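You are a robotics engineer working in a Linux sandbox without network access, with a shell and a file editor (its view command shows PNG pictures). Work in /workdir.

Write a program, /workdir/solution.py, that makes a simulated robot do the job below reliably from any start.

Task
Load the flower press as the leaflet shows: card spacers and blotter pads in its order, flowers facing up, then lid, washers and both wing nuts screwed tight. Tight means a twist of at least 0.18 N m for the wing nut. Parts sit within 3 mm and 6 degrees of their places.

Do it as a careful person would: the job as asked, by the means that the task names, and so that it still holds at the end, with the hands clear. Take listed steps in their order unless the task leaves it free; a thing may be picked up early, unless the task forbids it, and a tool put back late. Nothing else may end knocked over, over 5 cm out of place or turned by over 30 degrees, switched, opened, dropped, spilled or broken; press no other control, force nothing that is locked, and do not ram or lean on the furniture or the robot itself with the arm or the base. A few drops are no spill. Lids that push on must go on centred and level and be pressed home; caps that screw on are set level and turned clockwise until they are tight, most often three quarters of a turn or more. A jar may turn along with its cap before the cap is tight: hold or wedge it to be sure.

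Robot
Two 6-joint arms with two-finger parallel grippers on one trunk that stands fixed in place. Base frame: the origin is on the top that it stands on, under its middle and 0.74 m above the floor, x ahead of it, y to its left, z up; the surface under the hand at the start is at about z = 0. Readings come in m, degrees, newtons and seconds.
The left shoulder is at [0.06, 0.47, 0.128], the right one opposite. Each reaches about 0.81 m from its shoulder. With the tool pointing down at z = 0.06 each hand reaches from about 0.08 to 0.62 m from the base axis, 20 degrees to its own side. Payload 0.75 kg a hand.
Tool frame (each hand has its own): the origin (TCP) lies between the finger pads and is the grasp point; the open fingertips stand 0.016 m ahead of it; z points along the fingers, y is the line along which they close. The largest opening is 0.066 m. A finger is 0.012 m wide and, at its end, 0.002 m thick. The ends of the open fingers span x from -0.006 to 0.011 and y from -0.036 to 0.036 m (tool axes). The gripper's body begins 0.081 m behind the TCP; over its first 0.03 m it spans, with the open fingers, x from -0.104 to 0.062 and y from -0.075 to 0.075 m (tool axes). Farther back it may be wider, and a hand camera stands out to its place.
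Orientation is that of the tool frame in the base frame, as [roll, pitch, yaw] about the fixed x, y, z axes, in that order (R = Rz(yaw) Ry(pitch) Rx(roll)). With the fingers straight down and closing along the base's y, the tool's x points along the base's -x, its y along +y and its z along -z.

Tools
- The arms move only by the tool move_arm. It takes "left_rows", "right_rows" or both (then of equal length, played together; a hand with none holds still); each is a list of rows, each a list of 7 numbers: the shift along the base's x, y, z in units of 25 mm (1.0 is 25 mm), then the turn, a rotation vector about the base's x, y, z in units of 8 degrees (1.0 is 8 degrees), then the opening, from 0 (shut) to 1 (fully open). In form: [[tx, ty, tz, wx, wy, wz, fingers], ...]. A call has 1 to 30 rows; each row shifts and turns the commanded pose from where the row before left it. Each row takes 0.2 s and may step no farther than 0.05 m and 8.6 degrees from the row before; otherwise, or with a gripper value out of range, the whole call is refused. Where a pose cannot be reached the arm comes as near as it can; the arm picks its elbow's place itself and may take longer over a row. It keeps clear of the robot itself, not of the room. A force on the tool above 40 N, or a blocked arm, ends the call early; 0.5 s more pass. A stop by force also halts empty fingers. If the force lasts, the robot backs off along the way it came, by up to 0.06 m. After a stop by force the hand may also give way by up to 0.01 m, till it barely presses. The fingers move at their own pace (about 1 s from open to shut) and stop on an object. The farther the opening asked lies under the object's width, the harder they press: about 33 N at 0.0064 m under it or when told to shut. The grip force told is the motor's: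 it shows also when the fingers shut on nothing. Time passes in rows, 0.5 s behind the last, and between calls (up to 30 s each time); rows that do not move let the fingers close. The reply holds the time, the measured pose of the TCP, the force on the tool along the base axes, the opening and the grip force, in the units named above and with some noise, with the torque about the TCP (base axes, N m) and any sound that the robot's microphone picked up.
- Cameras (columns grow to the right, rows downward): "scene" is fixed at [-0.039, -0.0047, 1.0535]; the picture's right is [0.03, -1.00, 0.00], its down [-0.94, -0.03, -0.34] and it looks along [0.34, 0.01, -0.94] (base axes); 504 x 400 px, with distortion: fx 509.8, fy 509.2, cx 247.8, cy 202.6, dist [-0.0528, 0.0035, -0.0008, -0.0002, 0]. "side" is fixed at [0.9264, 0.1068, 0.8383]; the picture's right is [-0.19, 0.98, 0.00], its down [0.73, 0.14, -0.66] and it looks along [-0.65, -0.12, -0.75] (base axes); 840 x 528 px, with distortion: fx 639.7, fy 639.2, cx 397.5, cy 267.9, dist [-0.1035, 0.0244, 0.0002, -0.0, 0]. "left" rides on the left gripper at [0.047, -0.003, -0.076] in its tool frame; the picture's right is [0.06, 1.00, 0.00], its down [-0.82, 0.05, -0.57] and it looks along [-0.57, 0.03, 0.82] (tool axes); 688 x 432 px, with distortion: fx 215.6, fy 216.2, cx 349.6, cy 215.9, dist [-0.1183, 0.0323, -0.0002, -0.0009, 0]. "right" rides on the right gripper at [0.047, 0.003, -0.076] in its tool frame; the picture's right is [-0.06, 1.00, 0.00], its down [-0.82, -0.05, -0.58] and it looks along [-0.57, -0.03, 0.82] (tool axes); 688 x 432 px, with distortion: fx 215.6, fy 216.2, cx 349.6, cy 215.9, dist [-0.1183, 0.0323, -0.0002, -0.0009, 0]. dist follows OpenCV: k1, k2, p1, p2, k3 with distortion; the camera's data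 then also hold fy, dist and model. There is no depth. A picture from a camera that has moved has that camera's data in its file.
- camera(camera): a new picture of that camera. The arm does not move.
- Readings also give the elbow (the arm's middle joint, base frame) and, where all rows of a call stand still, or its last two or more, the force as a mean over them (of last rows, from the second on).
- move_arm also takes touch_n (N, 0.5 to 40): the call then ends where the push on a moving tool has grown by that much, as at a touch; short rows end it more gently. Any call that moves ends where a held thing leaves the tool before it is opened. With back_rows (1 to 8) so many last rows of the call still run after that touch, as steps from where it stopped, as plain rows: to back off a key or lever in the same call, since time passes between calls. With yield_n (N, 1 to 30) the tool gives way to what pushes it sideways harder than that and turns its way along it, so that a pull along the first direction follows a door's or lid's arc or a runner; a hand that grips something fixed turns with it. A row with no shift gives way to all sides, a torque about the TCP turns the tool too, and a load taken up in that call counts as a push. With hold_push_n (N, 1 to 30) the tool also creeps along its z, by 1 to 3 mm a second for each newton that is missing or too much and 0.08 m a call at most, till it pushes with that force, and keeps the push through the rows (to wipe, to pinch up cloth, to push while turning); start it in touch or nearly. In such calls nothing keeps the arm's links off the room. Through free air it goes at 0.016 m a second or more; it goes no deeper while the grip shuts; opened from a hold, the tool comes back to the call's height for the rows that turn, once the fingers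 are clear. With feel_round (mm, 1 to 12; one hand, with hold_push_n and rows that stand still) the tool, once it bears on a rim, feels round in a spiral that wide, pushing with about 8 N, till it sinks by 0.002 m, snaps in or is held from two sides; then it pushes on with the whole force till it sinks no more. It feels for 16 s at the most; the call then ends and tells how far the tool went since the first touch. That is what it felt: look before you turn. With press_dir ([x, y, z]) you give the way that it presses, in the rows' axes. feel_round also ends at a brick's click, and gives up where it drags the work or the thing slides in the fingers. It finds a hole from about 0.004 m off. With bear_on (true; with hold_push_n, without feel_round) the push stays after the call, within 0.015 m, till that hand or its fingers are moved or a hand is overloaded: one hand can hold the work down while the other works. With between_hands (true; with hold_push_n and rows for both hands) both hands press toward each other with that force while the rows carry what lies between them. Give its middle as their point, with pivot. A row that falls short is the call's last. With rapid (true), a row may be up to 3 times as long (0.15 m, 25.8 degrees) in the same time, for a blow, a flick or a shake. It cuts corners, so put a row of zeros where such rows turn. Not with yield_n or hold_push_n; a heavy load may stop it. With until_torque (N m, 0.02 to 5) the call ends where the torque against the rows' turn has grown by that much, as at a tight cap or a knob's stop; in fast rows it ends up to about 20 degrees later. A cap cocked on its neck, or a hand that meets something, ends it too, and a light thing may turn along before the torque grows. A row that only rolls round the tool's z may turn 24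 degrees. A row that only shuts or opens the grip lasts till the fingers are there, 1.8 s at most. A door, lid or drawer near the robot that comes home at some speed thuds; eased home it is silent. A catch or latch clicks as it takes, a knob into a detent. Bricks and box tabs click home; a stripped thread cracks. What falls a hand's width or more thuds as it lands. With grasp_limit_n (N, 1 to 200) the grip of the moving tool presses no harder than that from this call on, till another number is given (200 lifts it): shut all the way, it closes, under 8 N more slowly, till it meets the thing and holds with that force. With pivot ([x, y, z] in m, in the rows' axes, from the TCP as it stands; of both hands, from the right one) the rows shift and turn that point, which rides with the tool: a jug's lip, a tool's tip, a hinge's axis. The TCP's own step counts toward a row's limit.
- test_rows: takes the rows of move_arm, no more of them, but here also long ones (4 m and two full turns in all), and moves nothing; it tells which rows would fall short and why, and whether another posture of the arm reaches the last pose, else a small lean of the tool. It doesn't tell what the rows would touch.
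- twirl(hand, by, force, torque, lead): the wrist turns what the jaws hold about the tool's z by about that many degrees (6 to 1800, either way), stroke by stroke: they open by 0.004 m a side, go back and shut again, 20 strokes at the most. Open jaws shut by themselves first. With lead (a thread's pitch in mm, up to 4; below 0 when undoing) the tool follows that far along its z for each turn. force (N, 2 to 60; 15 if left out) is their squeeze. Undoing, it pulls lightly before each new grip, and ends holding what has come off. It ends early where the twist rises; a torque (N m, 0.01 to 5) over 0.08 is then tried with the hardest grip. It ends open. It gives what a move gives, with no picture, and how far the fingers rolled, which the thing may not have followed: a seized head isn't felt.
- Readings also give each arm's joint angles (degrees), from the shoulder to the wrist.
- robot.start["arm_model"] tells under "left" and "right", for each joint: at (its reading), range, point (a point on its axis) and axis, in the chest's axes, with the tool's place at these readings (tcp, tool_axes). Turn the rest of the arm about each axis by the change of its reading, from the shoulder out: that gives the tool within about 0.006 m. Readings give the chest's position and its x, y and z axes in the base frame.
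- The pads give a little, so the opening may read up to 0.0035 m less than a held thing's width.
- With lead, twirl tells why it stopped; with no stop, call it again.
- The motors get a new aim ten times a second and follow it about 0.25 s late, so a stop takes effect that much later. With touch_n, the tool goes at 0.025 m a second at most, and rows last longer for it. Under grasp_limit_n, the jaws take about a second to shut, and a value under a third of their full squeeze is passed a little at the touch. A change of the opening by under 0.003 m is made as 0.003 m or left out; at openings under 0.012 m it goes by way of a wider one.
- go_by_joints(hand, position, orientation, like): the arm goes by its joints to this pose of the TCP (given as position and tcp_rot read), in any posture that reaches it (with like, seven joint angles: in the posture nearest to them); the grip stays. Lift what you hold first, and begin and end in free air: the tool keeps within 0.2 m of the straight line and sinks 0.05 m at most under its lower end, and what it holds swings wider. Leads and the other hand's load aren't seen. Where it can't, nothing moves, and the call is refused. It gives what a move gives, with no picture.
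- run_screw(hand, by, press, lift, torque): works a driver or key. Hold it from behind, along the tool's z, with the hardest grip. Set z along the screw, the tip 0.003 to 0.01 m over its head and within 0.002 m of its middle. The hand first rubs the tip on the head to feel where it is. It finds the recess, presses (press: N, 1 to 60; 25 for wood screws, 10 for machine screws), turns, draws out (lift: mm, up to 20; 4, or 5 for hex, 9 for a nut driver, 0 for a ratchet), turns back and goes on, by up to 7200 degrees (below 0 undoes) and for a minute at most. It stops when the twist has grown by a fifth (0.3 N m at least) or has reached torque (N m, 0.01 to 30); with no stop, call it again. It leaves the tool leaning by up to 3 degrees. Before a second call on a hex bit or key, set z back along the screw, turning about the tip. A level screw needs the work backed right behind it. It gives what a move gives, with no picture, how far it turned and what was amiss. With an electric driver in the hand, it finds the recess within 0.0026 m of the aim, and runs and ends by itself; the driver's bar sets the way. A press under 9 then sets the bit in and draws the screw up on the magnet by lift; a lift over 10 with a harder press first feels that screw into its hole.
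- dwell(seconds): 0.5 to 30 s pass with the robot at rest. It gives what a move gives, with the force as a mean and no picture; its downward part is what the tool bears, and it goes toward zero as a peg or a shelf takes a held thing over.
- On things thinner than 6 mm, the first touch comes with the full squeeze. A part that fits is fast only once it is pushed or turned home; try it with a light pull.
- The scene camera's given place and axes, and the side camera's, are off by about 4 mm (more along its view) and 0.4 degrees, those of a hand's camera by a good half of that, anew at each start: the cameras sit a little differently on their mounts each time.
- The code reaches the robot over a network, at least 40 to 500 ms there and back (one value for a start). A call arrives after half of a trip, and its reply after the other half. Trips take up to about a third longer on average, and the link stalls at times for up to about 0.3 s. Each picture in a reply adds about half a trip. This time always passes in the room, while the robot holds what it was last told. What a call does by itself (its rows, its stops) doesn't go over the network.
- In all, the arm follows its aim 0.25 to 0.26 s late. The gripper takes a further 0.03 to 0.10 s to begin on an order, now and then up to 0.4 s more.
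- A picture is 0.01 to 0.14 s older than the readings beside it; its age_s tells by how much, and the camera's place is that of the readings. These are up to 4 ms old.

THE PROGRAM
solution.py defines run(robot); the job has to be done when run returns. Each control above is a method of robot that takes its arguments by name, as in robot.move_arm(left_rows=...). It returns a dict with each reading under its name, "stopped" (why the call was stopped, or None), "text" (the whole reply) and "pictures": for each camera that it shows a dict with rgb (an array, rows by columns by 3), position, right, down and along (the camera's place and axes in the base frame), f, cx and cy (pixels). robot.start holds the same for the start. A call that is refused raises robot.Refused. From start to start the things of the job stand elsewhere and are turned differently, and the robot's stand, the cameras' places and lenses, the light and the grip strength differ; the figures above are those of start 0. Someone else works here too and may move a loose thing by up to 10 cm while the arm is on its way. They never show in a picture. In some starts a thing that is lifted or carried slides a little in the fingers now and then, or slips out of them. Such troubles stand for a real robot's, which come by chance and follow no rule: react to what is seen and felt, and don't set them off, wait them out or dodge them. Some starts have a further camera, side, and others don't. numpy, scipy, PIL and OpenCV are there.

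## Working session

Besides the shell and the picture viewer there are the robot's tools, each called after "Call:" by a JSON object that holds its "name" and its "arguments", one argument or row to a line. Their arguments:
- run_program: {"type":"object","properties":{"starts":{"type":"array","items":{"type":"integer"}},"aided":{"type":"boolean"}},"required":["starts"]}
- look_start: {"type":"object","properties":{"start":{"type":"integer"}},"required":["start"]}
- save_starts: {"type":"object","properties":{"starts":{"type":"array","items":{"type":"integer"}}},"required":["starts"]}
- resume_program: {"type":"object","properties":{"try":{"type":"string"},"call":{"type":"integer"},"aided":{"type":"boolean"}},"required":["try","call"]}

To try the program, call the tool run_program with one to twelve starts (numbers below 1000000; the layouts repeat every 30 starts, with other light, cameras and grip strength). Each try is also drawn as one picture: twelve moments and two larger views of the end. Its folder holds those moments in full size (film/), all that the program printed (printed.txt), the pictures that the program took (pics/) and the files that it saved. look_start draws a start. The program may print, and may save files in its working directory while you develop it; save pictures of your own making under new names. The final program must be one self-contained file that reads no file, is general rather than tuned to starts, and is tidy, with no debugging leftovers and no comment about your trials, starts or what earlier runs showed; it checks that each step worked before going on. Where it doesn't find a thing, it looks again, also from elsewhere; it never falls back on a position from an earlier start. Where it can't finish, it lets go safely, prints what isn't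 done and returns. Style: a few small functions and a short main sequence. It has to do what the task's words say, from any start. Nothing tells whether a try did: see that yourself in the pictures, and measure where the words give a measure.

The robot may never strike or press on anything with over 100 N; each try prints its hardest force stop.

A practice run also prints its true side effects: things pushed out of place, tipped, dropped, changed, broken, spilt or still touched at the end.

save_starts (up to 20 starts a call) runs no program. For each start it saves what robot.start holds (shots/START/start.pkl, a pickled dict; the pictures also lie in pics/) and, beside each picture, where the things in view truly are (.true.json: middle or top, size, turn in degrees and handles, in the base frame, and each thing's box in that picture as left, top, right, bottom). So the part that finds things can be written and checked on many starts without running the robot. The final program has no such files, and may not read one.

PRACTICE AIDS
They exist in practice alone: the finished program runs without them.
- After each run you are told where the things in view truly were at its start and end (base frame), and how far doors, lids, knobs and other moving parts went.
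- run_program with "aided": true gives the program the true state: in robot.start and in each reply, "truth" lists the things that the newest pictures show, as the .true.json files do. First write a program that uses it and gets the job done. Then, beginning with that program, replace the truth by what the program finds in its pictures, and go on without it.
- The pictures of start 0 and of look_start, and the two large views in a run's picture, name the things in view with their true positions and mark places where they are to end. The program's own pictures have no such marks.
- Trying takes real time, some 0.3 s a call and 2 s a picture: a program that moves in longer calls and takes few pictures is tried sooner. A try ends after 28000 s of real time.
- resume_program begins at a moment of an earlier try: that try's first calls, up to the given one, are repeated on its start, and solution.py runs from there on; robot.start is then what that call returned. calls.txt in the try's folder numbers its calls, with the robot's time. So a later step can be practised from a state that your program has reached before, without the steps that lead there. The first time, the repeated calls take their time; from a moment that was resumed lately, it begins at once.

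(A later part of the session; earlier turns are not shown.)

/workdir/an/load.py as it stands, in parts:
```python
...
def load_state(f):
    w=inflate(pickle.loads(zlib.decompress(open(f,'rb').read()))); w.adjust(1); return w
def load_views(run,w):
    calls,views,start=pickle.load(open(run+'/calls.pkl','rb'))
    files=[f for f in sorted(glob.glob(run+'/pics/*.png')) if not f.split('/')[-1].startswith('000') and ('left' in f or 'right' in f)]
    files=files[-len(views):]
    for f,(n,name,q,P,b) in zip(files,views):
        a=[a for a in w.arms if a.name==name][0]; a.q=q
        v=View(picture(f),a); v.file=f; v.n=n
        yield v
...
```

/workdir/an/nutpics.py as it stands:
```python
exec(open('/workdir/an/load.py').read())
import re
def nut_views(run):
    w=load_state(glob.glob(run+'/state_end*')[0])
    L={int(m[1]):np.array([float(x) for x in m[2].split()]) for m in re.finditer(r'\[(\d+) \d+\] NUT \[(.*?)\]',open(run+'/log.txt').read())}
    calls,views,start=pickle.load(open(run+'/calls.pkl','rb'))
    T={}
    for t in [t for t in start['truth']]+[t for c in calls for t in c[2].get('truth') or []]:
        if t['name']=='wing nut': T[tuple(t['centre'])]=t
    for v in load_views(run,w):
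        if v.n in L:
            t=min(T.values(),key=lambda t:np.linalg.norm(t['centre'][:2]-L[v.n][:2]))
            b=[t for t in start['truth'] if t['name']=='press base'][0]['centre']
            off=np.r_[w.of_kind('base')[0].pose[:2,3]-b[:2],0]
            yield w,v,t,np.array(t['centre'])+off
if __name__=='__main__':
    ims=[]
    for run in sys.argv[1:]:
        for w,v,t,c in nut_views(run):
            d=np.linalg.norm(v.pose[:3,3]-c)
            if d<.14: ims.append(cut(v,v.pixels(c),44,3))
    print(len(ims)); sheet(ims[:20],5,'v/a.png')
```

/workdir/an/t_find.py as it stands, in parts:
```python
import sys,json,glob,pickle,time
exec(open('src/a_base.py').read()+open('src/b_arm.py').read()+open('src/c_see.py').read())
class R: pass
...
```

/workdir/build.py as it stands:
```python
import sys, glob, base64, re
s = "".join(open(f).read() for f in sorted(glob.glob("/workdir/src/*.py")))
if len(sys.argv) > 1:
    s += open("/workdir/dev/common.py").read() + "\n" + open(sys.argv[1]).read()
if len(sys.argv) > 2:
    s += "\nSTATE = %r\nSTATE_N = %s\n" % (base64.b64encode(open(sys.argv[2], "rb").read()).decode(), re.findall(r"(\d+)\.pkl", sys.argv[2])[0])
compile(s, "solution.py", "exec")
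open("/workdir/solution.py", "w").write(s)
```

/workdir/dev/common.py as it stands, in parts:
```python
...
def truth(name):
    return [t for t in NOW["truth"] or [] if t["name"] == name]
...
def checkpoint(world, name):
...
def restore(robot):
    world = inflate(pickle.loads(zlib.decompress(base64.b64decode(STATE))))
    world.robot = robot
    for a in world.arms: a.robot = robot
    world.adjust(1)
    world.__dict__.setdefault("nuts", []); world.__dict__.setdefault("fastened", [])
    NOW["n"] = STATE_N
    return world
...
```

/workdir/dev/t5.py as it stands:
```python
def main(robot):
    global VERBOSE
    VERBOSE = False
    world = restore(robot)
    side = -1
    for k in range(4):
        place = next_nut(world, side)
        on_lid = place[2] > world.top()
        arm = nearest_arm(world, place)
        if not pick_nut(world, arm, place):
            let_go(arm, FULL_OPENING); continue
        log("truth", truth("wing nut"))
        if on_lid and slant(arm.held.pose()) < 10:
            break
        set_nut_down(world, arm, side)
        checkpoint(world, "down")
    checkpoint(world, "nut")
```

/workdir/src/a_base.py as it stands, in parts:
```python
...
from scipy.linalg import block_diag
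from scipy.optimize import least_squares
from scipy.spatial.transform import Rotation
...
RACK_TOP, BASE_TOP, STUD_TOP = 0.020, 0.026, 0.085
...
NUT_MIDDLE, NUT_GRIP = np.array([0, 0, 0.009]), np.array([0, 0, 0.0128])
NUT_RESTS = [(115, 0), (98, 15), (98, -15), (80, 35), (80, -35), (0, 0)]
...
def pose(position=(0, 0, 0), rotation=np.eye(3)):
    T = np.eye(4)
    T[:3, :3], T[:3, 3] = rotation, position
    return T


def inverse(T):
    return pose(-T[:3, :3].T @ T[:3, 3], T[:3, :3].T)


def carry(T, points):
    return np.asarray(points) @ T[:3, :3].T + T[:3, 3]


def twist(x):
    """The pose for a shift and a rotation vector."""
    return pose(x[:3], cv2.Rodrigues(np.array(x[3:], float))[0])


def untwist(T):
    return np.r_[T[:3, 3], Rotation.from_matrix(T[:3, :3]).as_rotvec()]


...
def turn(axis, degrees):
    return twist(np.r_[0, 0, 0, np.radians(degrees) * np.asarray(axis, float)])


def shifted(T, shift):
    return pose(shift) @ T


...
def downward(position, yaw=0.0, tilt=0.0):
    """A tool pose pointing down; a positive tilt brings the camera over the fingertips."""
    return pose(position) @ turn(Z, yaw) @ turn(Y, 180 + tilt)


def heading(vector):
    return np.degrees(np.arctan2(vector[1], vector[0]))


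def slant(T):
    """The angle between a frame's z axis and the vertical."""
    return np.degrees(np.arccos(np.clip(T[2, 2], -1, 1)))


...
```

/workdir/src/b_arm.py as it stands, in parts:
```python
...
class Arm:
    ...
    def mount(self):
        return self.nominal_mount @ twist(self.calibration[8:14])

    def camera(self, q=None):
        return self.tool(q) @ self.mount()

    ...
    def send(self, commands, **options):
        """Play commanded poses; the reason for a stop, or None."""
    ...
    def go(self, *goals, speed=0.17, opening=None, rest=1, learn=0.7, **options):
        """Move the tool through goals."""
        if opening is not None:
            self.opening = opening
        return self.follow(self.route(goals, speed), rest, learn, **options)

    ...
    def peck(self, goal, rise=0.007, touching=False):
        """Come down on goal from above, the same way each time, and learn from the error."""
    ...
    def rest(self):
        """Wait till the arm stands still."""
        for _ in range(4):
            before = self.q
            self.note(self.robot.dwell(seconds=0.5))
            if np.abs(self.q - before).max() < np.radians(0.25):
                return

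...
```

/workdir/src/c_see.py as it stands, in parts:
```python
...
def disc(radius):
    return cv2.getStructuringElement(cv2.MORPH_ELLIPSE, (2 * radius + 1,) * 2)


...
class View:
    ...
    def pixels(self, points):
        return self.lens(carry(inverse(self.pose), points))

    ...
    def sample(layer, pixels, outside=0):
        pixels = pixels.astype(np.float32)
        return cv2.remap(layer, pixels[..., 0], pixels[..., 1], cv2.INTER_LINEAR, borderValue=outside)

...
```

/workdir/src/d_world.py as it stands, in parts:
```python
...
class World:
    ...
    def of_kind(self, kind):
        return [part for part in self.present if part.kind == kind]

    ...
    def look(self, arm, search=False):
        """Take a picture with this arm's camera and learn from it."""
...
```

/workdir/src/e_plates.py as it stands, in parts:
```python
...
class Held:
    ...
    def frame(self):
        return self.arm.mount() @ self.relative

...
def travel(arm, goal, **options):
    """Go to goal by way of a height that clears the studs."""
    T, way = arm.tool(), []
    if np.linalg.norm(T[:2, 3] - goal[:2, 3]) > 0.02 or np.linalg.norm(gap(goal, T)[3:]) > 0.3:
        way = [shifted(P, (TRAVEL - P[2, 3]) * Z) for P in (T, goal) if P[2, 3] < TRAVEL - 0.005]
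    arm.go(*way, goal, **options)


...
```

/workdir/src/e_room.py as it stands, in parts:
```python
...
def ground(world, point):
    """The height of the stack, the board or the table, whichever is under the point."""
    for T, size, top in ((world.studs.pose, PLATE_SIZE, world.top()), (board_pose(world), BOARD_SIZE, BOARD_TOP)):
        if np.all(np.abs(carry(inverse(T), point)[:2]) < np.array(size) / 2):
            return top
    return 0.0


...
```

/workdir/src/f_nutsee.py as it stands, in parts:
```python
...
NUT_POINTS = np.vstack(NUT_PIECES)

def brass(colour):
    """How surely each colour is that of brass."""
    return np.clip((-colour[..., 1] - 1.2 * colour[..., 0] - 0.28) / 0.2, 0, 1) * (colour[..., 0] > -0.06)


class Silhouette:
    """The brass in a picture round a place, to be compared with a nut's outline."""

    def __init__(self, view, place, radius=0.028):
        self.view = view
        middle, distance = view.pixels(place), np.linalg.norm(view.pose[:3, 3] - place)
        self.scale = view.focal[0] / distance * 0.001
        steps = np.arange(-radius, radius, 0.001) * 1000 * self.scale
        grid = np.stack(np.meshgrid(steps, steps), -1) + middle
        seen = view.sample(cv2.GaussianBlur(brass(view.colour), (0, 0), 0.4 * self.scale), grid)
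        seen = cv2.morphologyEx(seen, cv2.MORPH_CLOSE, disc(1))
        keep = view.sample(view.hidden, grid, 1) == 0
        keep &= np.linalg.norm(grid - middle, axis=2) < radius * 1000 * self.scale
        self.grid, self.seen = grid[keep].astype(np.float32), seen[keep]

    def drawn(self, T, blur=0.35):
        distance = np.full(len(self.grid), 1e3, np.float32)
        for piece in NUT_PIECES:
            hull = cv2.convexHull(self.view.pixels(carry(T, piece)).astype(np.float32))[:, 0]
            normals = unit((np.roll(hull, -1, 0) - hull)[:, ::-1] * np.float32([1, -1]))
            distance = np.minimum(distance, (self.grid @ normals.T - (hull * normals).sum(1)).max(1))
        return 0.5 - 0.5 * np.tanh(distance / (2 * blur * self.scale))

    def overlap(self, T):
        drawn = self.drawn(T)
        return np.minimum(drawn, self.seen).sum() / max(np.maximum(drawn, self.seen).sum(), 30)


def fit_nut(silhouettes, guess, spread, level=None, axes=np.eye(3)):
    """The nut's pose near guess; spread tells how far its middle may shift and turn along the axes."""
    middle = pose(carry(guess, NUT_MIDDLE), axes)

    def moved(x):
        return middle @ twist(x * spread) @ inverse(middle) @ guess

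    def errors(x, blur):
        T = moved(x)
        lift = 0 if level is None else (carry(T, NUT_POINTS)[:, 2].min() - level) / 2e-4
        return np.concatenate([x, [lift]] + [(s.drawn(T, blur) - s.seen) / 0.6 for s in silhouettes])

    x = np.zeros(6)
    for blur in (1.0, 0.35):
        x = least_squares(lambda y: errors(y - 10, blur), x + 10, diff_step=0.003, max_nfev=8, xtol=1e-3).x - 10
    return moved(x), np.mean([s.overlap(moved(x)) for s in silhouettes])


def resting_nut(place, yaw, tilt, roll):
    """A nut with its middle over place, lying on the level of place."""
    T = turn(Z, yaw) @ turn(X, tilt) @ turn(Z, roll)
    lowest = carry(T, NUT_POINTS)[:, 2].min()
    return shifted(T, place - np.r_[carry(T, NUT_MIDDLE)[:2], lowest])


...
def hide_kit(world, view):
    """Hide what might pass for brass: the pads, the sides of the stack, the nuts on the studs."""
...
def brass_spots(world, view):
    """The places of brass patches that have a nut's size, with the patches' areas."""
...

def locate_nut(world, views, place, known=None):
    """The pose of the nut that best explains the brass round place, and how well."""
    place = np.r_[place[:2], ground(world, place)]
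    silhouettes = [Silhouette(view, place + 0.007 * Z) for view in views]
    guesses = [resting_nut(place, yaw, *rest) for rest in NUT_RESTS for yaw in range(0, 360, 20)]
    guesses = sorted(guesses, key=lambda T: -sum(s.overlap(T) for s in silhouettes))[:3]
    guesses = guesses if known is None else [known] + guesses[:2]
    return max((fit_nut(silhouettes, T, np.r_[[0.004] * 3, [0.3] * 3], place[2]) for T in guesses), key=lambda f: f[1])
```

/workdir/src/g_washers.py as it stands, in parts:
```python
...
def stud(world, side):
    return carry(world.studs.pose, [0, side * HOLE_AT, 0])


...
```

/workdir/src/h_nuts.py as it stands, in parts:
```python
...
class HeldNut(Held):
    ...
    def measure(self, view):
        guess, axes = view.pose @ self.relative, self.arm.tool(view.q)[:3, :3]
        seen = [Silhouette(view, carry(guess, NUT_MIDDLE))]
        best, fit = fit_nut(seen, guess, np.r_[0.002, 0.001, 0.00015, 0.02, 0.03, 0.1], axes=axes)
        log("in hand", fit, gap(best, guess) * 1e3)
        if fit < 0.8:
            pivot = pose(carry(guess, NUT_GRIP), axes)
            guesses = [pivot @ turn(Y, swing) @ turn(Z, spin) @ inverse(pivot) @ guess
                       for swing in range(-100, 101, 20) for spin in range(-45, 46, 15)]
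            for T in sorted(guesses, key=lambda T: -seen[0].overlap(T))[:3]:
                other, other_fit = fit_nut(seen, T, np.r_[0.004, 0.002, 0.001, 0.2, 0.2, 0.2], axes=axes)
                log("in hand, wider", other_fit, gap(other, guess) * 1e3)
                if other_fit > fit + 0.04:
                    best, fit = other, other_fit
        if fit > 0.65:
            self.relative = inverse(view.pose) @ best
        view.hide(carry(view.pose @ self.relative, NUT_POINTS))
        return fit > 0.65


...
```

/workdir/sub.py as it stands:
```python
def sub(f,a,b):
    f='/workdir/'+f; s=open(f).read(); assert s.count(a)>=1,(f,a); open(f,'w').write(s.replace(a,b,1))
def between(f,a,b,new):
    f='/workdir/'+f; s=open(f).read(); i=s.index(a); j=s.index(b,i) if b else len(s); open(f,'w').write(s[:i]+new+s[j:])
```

View /workdir/v/a.png

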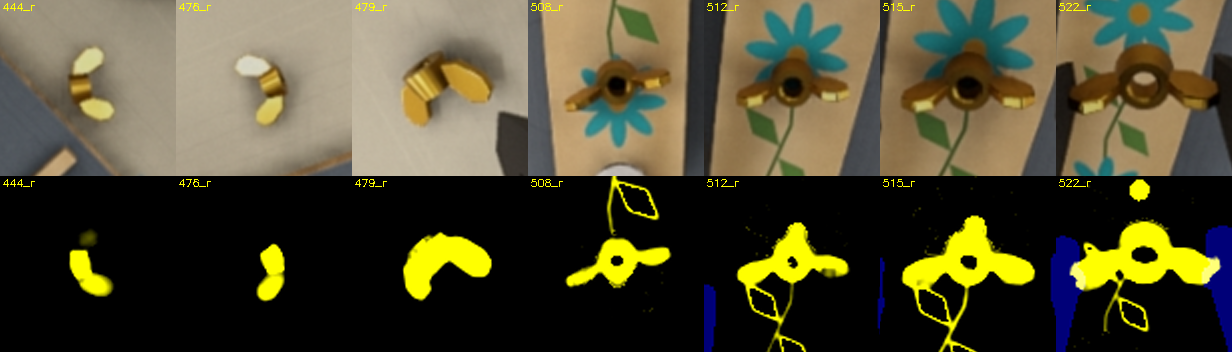

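```bash
cd /workdir; python3 - <<'E'
from sub import *
between('src/f_nutsee.py','def brass(','    def drawn(','''def brass(colour):
    """How surely each colour is that of brass, which pales where it is bright."""
    red, blue, bright = np.moveaxis(colour, -1, 0)
    return np.clip((-blue - 1.2 * red - 0.28) / 0.2, 0, 1) * (red > np.where(bright > 0.6, -0.06, 0.16))


class Silhouette:
    """The brass in a picture round a place, to be compared with a nut's outline."""

    def __init__(self, view, place, radius=0.028):
        self.view = view
        middle, distance = view.pixels(place), np.linalg.norm(view.pose[:3, 3] - place)
        self.scale = view.focal[0] / distance * 0.001
        steps = np.arange(-radius, radius, 0.001) * 1000 * self.scale
        grid = np.stack(np.meshgrid(steps, steps), -1) + middle
        seen = view.sample(cv2.GaussianBlur(brass(view.colour), (0, 0), 0.4 * self.scale), grid)
        seen = cv2.morphologyEx(seen, cv2.MORPH_CLOSE, disc(1))
        solid = binary_fill_holes(seen > 0.5)
        seen[cv2.erode(solid.astype(np.uint8), disc(1)) > 0] = 1
        keep = view.sample(view.hidden, grid, 1) == 0
        keep &= np.linalg.norm(grid - middle, axis=2) < radius * 1000 * self.scale
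        bright = view.sample(view.colour, grid)[..., 2]
        keep &= solid | (bright < max(np.percentile(bright, 70), 0.4) + 0.15)
        self.grid, self.seen = grid[keep].astype(np.float32), seen[keep]

''')
sub('src/a_base.py','from scipy.optimize','from scipy.ndimage import binary_fill_holes\nfrom scipy.optimize')
between('src/f_nutsee.py','    def moved(x):','    x = np.zeros(6)','''    def moved(x):
        T = middle @ twist(x * spread) @ inverse(middle) @ guess
        return T if level is None else shifted(T, (level + x[2] * spread[2] - carry(T, NUT_POINTS)[:, 2].min()) * Z)

    def errors(x, blur):
        return np.concatenate([x] + [s.drawn(moved(x), blur) - s.seen for s in silhouettes])

''')
between('src/f_nutsee.py','def locate_nut',None,'''def locate_nut(world, views, place, known=None):
    """The pose of the nut that best explains the brass round place, and how well."""
    place = np.r_[place[:2], ground(world, place)]
    silhouettes = [Silhouette(view, place + 0.007 * Z) for view in views]
    guesses = [resting_nut(place, yaw, *rest) for rest in NUT_RESTS for yaw in range(0, 360, 20)]
    guesses = [centred(T, silhouettes[-1]) for T in guesses]
    guesses = sorted(guesses, key=lambda T: -sum(s.overlap(T) for s in silhouettes))[:4]
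    guesses = guesses if known is None else [known] + guesses[:3]
    spread = np.array([0.004, 0.004, 0.0003, 0.05, 0.05, 0.3])
    return max((fit_nut(silhouettes, T, spread, place[2]) for T in guesses), key=lambda found: found[1])


def centred(T, silhouette):
    """The nut, shifted level until its outline's middle is that of the brass."""
    view, drawn = silhouette.view, silhouette.drawn(T)
    near = silhouette.drawn(T, 8.0) > 0.25
    rays = view.rays([weights @ silhouette.grid / (weights.sum() + 1e-6) for weights in (drawn, silhouette.seen * near)])
    points = rays * (carry(T, NUT_MIDDLE)[2] - view.pose[2, 3]) / rays[:, 2:]
    return shifted(T, np.clip(points[1] - points[0], -0.01, 0.01))
''')
sub('src/h_nuts.py','np.r_[0.002, 0.001, 0.00015, 0.02, 0.03, 0.1]','np.r_[0.002, 0.001, 0.0001, 0.004, 0.004, 0.1]')
E
python3 build.py dev/t5.py runs/013_start2/state_washers_387.pkl
cat > an/nutfit2.py <<'E'
__name__='x'
exec(open('/workdir/an/nutpics.py').read())
log=lambda *a:None
def show(T,o): return '%.2f t%.0f a%.0f r%.0f (%.1f,%.1f)'%(o,slant(T),heading(T[:3,2]) if slant(T)>20 else heading(T[:3,0])%180,np.degrees(np.arcsin(T[2,0])),*carry(T,NUT_MIDDLE)[:2]*1e3)
for run,G in (('runs/016_start2',[(394,),(400,404,407),(424,427,430),(454,458,461)]),('runs/014_start2',[(394,397,400),(418,421,424)])):
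    w=load_state(glob.glob(run+'/state_nut*')[0]); vs={v.n:v for v in load_views(run,w)}
    for g in G:
        c=np.array({394:[.2045,-.4047,0],400:[.283,-.085,0],424:[.178,-.2,0],418:[.178,-.2,0],454:[.328,-.083,0]}[g[0]]); V=[]; nut=None; out=[]
        for n in g:
            hide_kit(w,vs[n]); V.append(vs[n]); sp=brass_spots(w,vs[n]); s=min(sp,key=lambda s:np.linalg.norm((s[0]-c)[:2]))
            t=time.time(); nut,o=locate_nut(w,V,s[0] if nut is None else carry(nut,NUT_MIDDLE),nut); out.append(show(nut,o)+' A%.0f/%d %.1fs'%(s[1]*1e6,len(sp),time.time()-t))
        print(g,' | '.join(out))
for run in ('runs/012_start0','runs/012_start5','runs/012_start14','runs/012_start21'):
    groups={}
    for w,v,t,c in nut_views(run): groups.setdefault((t['yaw'],t['tilt']),[]).append((v,c))
    w.stack=w.of_kind('base'); w.stack[0].height=BASE_TOP; w.studs=w.stack[0]; w.fastened=[]
    for k,g in groups.items():
        out=[]
        for v,c in g[:5]:
            hide_kit(w,v); sp=brass_spots(w,v); s=min(sp,key=lambda s:np.linalg.norm((s[0]-c)[:2]),default=(c,0))
            out.append(show(*locate_nut(w,[v],s[0]))[:20]+' A%.0f/%d'%(s[1]*1e6,len(sp)))
        print(k,' | '.join(out))
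E
python3 an/nutfit2.py
```

```text
(394,) 0.78 t98 a152 r13 (203.8,-404.6) A225/1 1.0s
(400, 404, 407) 0.77 t101 a12 r16 (283.0,-85.3) A292/1 0.7s | 0.81 t114 a8 r0 (283.6,-85.3) A245/1 1.1s | 0.85 t114 a8 r0 (283.6,-85.2) A218/1 1.1s
(424, 427, 430) 0.76 t96 a-93 r-11 (177.1,-199.8) A239/1 0.8s | 0.83 t96 a-86 r14 (176.2,-200.1) A303/1 1.6s | 0.76 t96 a-87 r14 (176.4,-200.0) A247/1 2.3s
(454, 458, 461) 0.88 t3 a13 r-0 (328.7,-83.2) A227/1 0.8s | 0.83 t3 a14 r1 (328.4,-82.9) A285/1 1.1s | 0.84 t2 a14 r0 (328.3,-82.7) A311/1 1.8s
(394, 397, 400) 0.85 t102 a148 r-15 (203.7,-405.0) A331/1 1.2s | 0.75 t103 a149 r-12 (204.1,-404.6) A258/1 2.1s | 0.76 t104 a150 r-8 (204.7,-404.5) A261/1 2.7s
(418, 421, 424) 0.75 t99 a-90 r-16 (178.4,-200.0) A267/2 1.0s | 0.80 t99 a-90 r-16 (178.5,-200.3) A332/1 1.6s | 0.84 t99 a-90 r-15 (178.6,-200.5) A351/1 2.2s
(-90.0, 115) 0.86 t117 a-0 r-0 (2 A334/2 | 0.83 t115 a-1 r0 (20 A326/2 | 0.83 t115 a-1 r-0 (2 A328/2 | 0.88 t114 a-2 r-1 (2 A342/2
(159.0, 98) 0.83 t96 a70 r-15 (2 A306/2 | 0.89 t97 a70 r14 (20 A326/2 | 0.88 t97 a68 r-15 (2 A329/1 | 0.85 t97 a67 r-15 (2 A316/1 | 0.87 t97 a67 r-15 (2 A321/1
(14.0, 82) 0.90 t81 a-81 r34 (2 A405/2 | 0.90 t81 a-83 r31 (2 A386/2 | 0.33 t2 a43 r-0 (216 A0/0 | 0.90 t81 a-80 r31 (2 A349/1 | 0.92 t80 a-81 r30 (2 A382/1
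(111.0, 115) 0.90 t116 a21 r0 (25 A343/2 | 0.90 t116 a20 r-0 (2 A358/1 | 0.89 t115 a21 r0 (25 A355/2 | 0.89 t114 a21 r0 (26 A345/2
(77.0, 115) 0.91 t116 a-14 r0 (2 A342/1 | 0.88 t115 a-13 r-0 ( A350/1 | 0.89 t115 a-13 r-0 ( A349/2 | 0.90 t114 a-15 r-0 ( A359/1
(-66.0, 115) 0.73 t114 a-157 r0 ( A115/2 | 0.89 t114 a-158 r0 ( A371/2 | 0.90 t115 a-157 r0 ( A387/1 | 0.92 t115 a-157 r0 ( A371/1
(153.0, 78) 0.85 t81 a66 r-34 (2 A362/1 | 0.92 t80 a70 r-33 (2 A377/2 | 0.87 t80 a69 r-33 (2 A352/1 | 0.91 t80 a68 r-32 (2 A330/2
(76.0, 115) 0.90 t116 a-15 r-0 ( A344/2 | 0.84 t115 a-14 r0 (2 A328/1 | 0.84 t115 a-14 r-0 ( A330/2 | 0.85 t113 a-15 r-1 ( A324/2 | 0.88 t114 a-14 r-0 ( A335/1
```

```bash
cd /workdir; cat > dev/t7.py <<'E'
def nutz():
    t = [t for t in truth("wing nut") if t["centre"][2] > .05]
    return [(x["centre"], x["yaw"], x["tilt"]) for x in t]
def main(robot):
    global VERBOSE
    VERBOSE = False
    world = restore(robot)
    side = -1; arm = world.arms[1]; held = arm.held
    F = held.frame()
    grip = carry(F, NUT_GRIP)
    F = pose(grip) @ turn(Z, 90) @ turn(X, 180) @ pose(-NUT_GRIP)
    held.relative = inverse(arm.mount()) @ F
    s = stud(world, side)
    yaw = heading(s - arm.points[0]) + 150
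    travel(arm, downward(s + [0, 0, 0.045], yaw))
    world.look(arm); log("frame", untwist(held.frame())[:3] * 1e3, nutz())
    def goal(h):
        return shifted(downward((0, 0, 0), yaw), np.r_[stud(world, side)[:2], h] - (downward((0, 0, 0), yaw) @ held.frame())[:3, 3])
    def error(): return (np.r_[stud(world, side)[:2], STUD_TOP] - held.pose()[:3, 3]) * 1e3
    arm.go(goal(STUD_TOP + .012), speed=.05)
    world.look(arm); log("frame", untwist(held.frame())[:3] * 1e3, error(), nutz(), stud(world, side) * 1e3)
    for _ in range(5):
        arm.peck(goal(STUD_TOP + .003)); log("hover", error())
        if np.linalg.norm(error()[:2]) < .5: break
    world.look(arm); log("frame", untwist(held.frame())[:3] * 1e3, error(), nutz())
    arm.go(goal(STUD_TOP - .005), speed=.012, learn=0)
    arm.rest(); log("touch", error(), arm.force)
    robot.camera(camera="right"); log(nutz())
    checkpoint(world, "touch")
    for k in range(5):
        arm.send([arm.command @ turn(Z, 15 * i) for i in range(1, 5)] + [arm.command @ turn(Z, 60)])
        robot.camera(camera="right")
        log("turn", k, error(), np.degrees(arm.q[5]), arm.force, arm.torque, nutz())
    for k in range(4):
        arm.grip(0.043)
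        arm.send([arm.command @ turn(Z, -180)] * 2)
        robot.camera(camera="right"); log("open", error(), nutz())
        arm.grip(0.0)
        arm.send([arm.command @ turn(Z, 180)] * 2)
        robot.camera(camera="right")
        log("stroke", k, error(), np.degrees(arm.q[5]), arm.width, arm.force, arm.torque, nutz())
    checkpoint(world, "turned")
E
python3 build.py dev/t7.py runs/016_start2/state_nut_468.pkl
```

```text
(no output)
```

Call:
{"name": "resume_program", "arguments": {
  "try": "016_start2",
  "call": 468,
  "aided": true
}}

```text
start 2: the program ran to its end; ended at 888 s after 47 calls; force stops 0; side effects: fp nut0 is still touched; picture: runs/017_start2/film.png
truly, at the start (base frame, m): card spacer middle [0.342, 0.235, 0.022], turned -90.0 degrees; blotter pad middle [0.419, -0.345, 0.022], turned -90.0 degrees; card spacer middle [0.265, -0.345, 0.022], turned -90.0 degrees; blotter pad middle [0.265, 0.235, 0.022], turned -90.0 degrees; card spacer middle [0.496, 0.235, 0.022], turned -90.0 degrees; blotter pad middle [0.42, -0.055, 0.022], turned -90.0 degrees; card spacer middle [0.342, -0.345, 0.022], turned -90.0 degrees; blotter pad middle [0.419, 0.235, 0.022], turned -90.0 degrees; card spacer middle [0.496, -0.345, 0.022], turned -90.0 degrees; press lid middle [0.498, -0.055, 0.025], turned -90.0 degrees; nylon washer middle [0.41, 0.092, 0.022], turned -90.0 degrees; nylon washer middle [0.41, -0.202, 0.022], turned -90.0 degrees; wing nut middle [0.285, -0.086, 0.017], turned 96.0 degrees; wing nut middle [0.206, -0.405, 0.006], turned -121.0 degrees; press base middle [0.33, -0.055, 0.049], turned -90.0 degrees; flower press board middle [0.38, -0.055, 0.01], turned -90.0 degrees
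truly, at the end (base frame, m): card spacer middle [0.326, -0.057, 0.064], turned -90.0 degrees; blotter pad middle [0.329, -0.056, 0.037], turned -90.0 degrees; card spacer middle [0.328, -0.056, 0.033], turned -90.0 degrees; blotter pad middle [0.327, -0.058, 0.045], turned -90.0 degrees; card spacer middle [0.327, -0.056, 0.049], turned -90.0 degrees; blotter pad middle [0.327, -0.056, 0.053], turned -90.0 degrees; card spacer middle [0.327, -0.056, 0.041], turned -90.0 degrees; blotter pad middle [0.326, -0.057, 0.06], turned -90.0 degrees; card spacer middle [0.326, -0.057, 0.056], turned -90.0 degrees; press lid middle [0.325, -0.057, 0.071], turned -90.0 degrees; nylon washer middle [0.326, 0.013, 0.081], turned -97.0 degrees; nylon washer middle [0.326, -0.127, 0.076], turned -90.0 degrees; wing nut middle [0.325, -0.129, 0.091], turned -3.0 degrees; wing nut middle [0.205, -0.406, 0.006], turned -121.0 degrees; press base middle [0.327, -0.057, 0.054], turned -90.0 degrees; flower press board middle [0.38, -0.055, 0.01], turned -90.0 degrees
```

```bash
cd /workdir; cut -c1-250 runs/017_start2/log.txt; ls runs/017_start2; ls runs/017_start2/pics | grep png | tail -18 | tr '\n' ' '
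```

```text
[471 823] in hand 0.8884 [  0.01   0.16  -0.01  -0.36   0.68 -33.95]
[471 823] frame [ 1.9   0.28 21.79] [([0.331, -0.124, 0.116], -68.0, 1)]
[474 827] in hand 0.8999 [-0.04 -0.01 -0.01 -0.29  0.73 -0.78]
[474 827] frame [ 1.82  0.27 21.95] [  0.21   0.6  -12.48] [([0.329, -0.127, 0.106], -69.0, 1)] [ 327.32 -124.89   85.  ]
[475 831] hover [-0.01 -0.78 -2.5 ]
[476 834] hover [ 0.03  0.14 -3.83]
[478 835] in hand 0.906 [-0.08 -0.   -0.01 -0.29  0.74  2.42]
[478 835] frame [ 1.75  0.24 21.96] [ 0.27  0.38 -3.51] [([0.329, -0.126, 0.097], -68.0, 1)]
[480 839] touch [-0.9  -0.3   2.14] [-0.6 -0.2 11.4]
[481 839] [([0.33, -0.126, 0.091], -68.0, 0)]
[483 842] turn 0 [-0.62 -0.53  2.3 ] -88.09 [0.9 1.7 6.9] [-0.06  0.04  0.06] [([0.33, -0.126, 0.091], -128.0, 0)]
[485 844] turn 1 [-0.86 -0.74  2.46] -28.16 [1.6 2.8 6.9] [-0.11 -0.22  0.02] [([0.33, -0.126, 0.091], 172.0, 0)]
[487 846] turn 2 [-1.   -0.09  2.89] 32.29 [0.9 1.7 7. ] [-0.16 -0.1   0.08] [([0.33, -0.126, 0.091], 111.0, 1)]
[489 848] turn 3 [-0.13 -0.37  2.96] 92.09 [1.4 1.2 6.8] [-0.12  0.07  0.01] [([0.329, -0.126, 0.091], 52.0, 1)]
[491 851] turn 4 [-0.57 -0.05  3.38] 151.7 [-0.4 -1.4  8. ] [-0.12 -0.01  0.07] [([0.33, -0.126, 0.09], -8.0, 0)]
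[494 855] open [1.25 3.62 8.15] [([0.33, -0.126, 0.09], -8.0, 0)]
[497 860] stroke 0 [ 2.18 -1.6   9.37] 151.9 0.031 [ 2.2  1.7 -0.1] [-0.06 -0.12  0.05] [([0.327, -0.128, 0.091], 174.0, 3)]
[500 864] open [ 3.43  2.25 10.32] [([0.329, -0.126, 0.09], 173.0, 0)]
[503 869] stroke 1 [ 3.3  -1.84 10.97] 152.1 0.0306 [0.6 2.5 1.1] [ 0.11 -0.12  0.07] [([0.326, -0.127, 0.091], -6.0, 3)]
[506 873] open [ 3.47  3.45 11.74] [([0.329, -0.126, 0.089], -6.0, 0)]
[509 878] stroke 2 [ 3.85 -1.59 11.47] 151.8 0.0304 [-0.5  2.9  0.5] [ 0.09 -0.06  0.07] [([0.325, -0.129, 0.091], 176.0, 4)]
[512 882] open [ 4.86  3.98 11.48] [([0.329, -0.126, 0.089], 176.0, 0)]
[515 887] stroke 3 [ 3.98 -1.79 11.14] 152.1 0.0304 [0.7 1.4 0.3] [ 0.08 -0.09  0.06] [([0.325, -0.129, 0.091], -3.0, 4)]
calls.pkl
calls.txt
film
film.png
log.txt
pics
printed.txt
solution.py
state_touch_481.pkl
state_turned_515.pkl
523_right.png 527_right.png 530_right.png 534_right.png 537_right.png 539_right.png 541_right.png 543_right.png 545_right.png 547_right.png 550_right.png 553_right.png 556_right.png 560_right.png 563_right.png 566_right.png 569_right.png 572_right.png 
```

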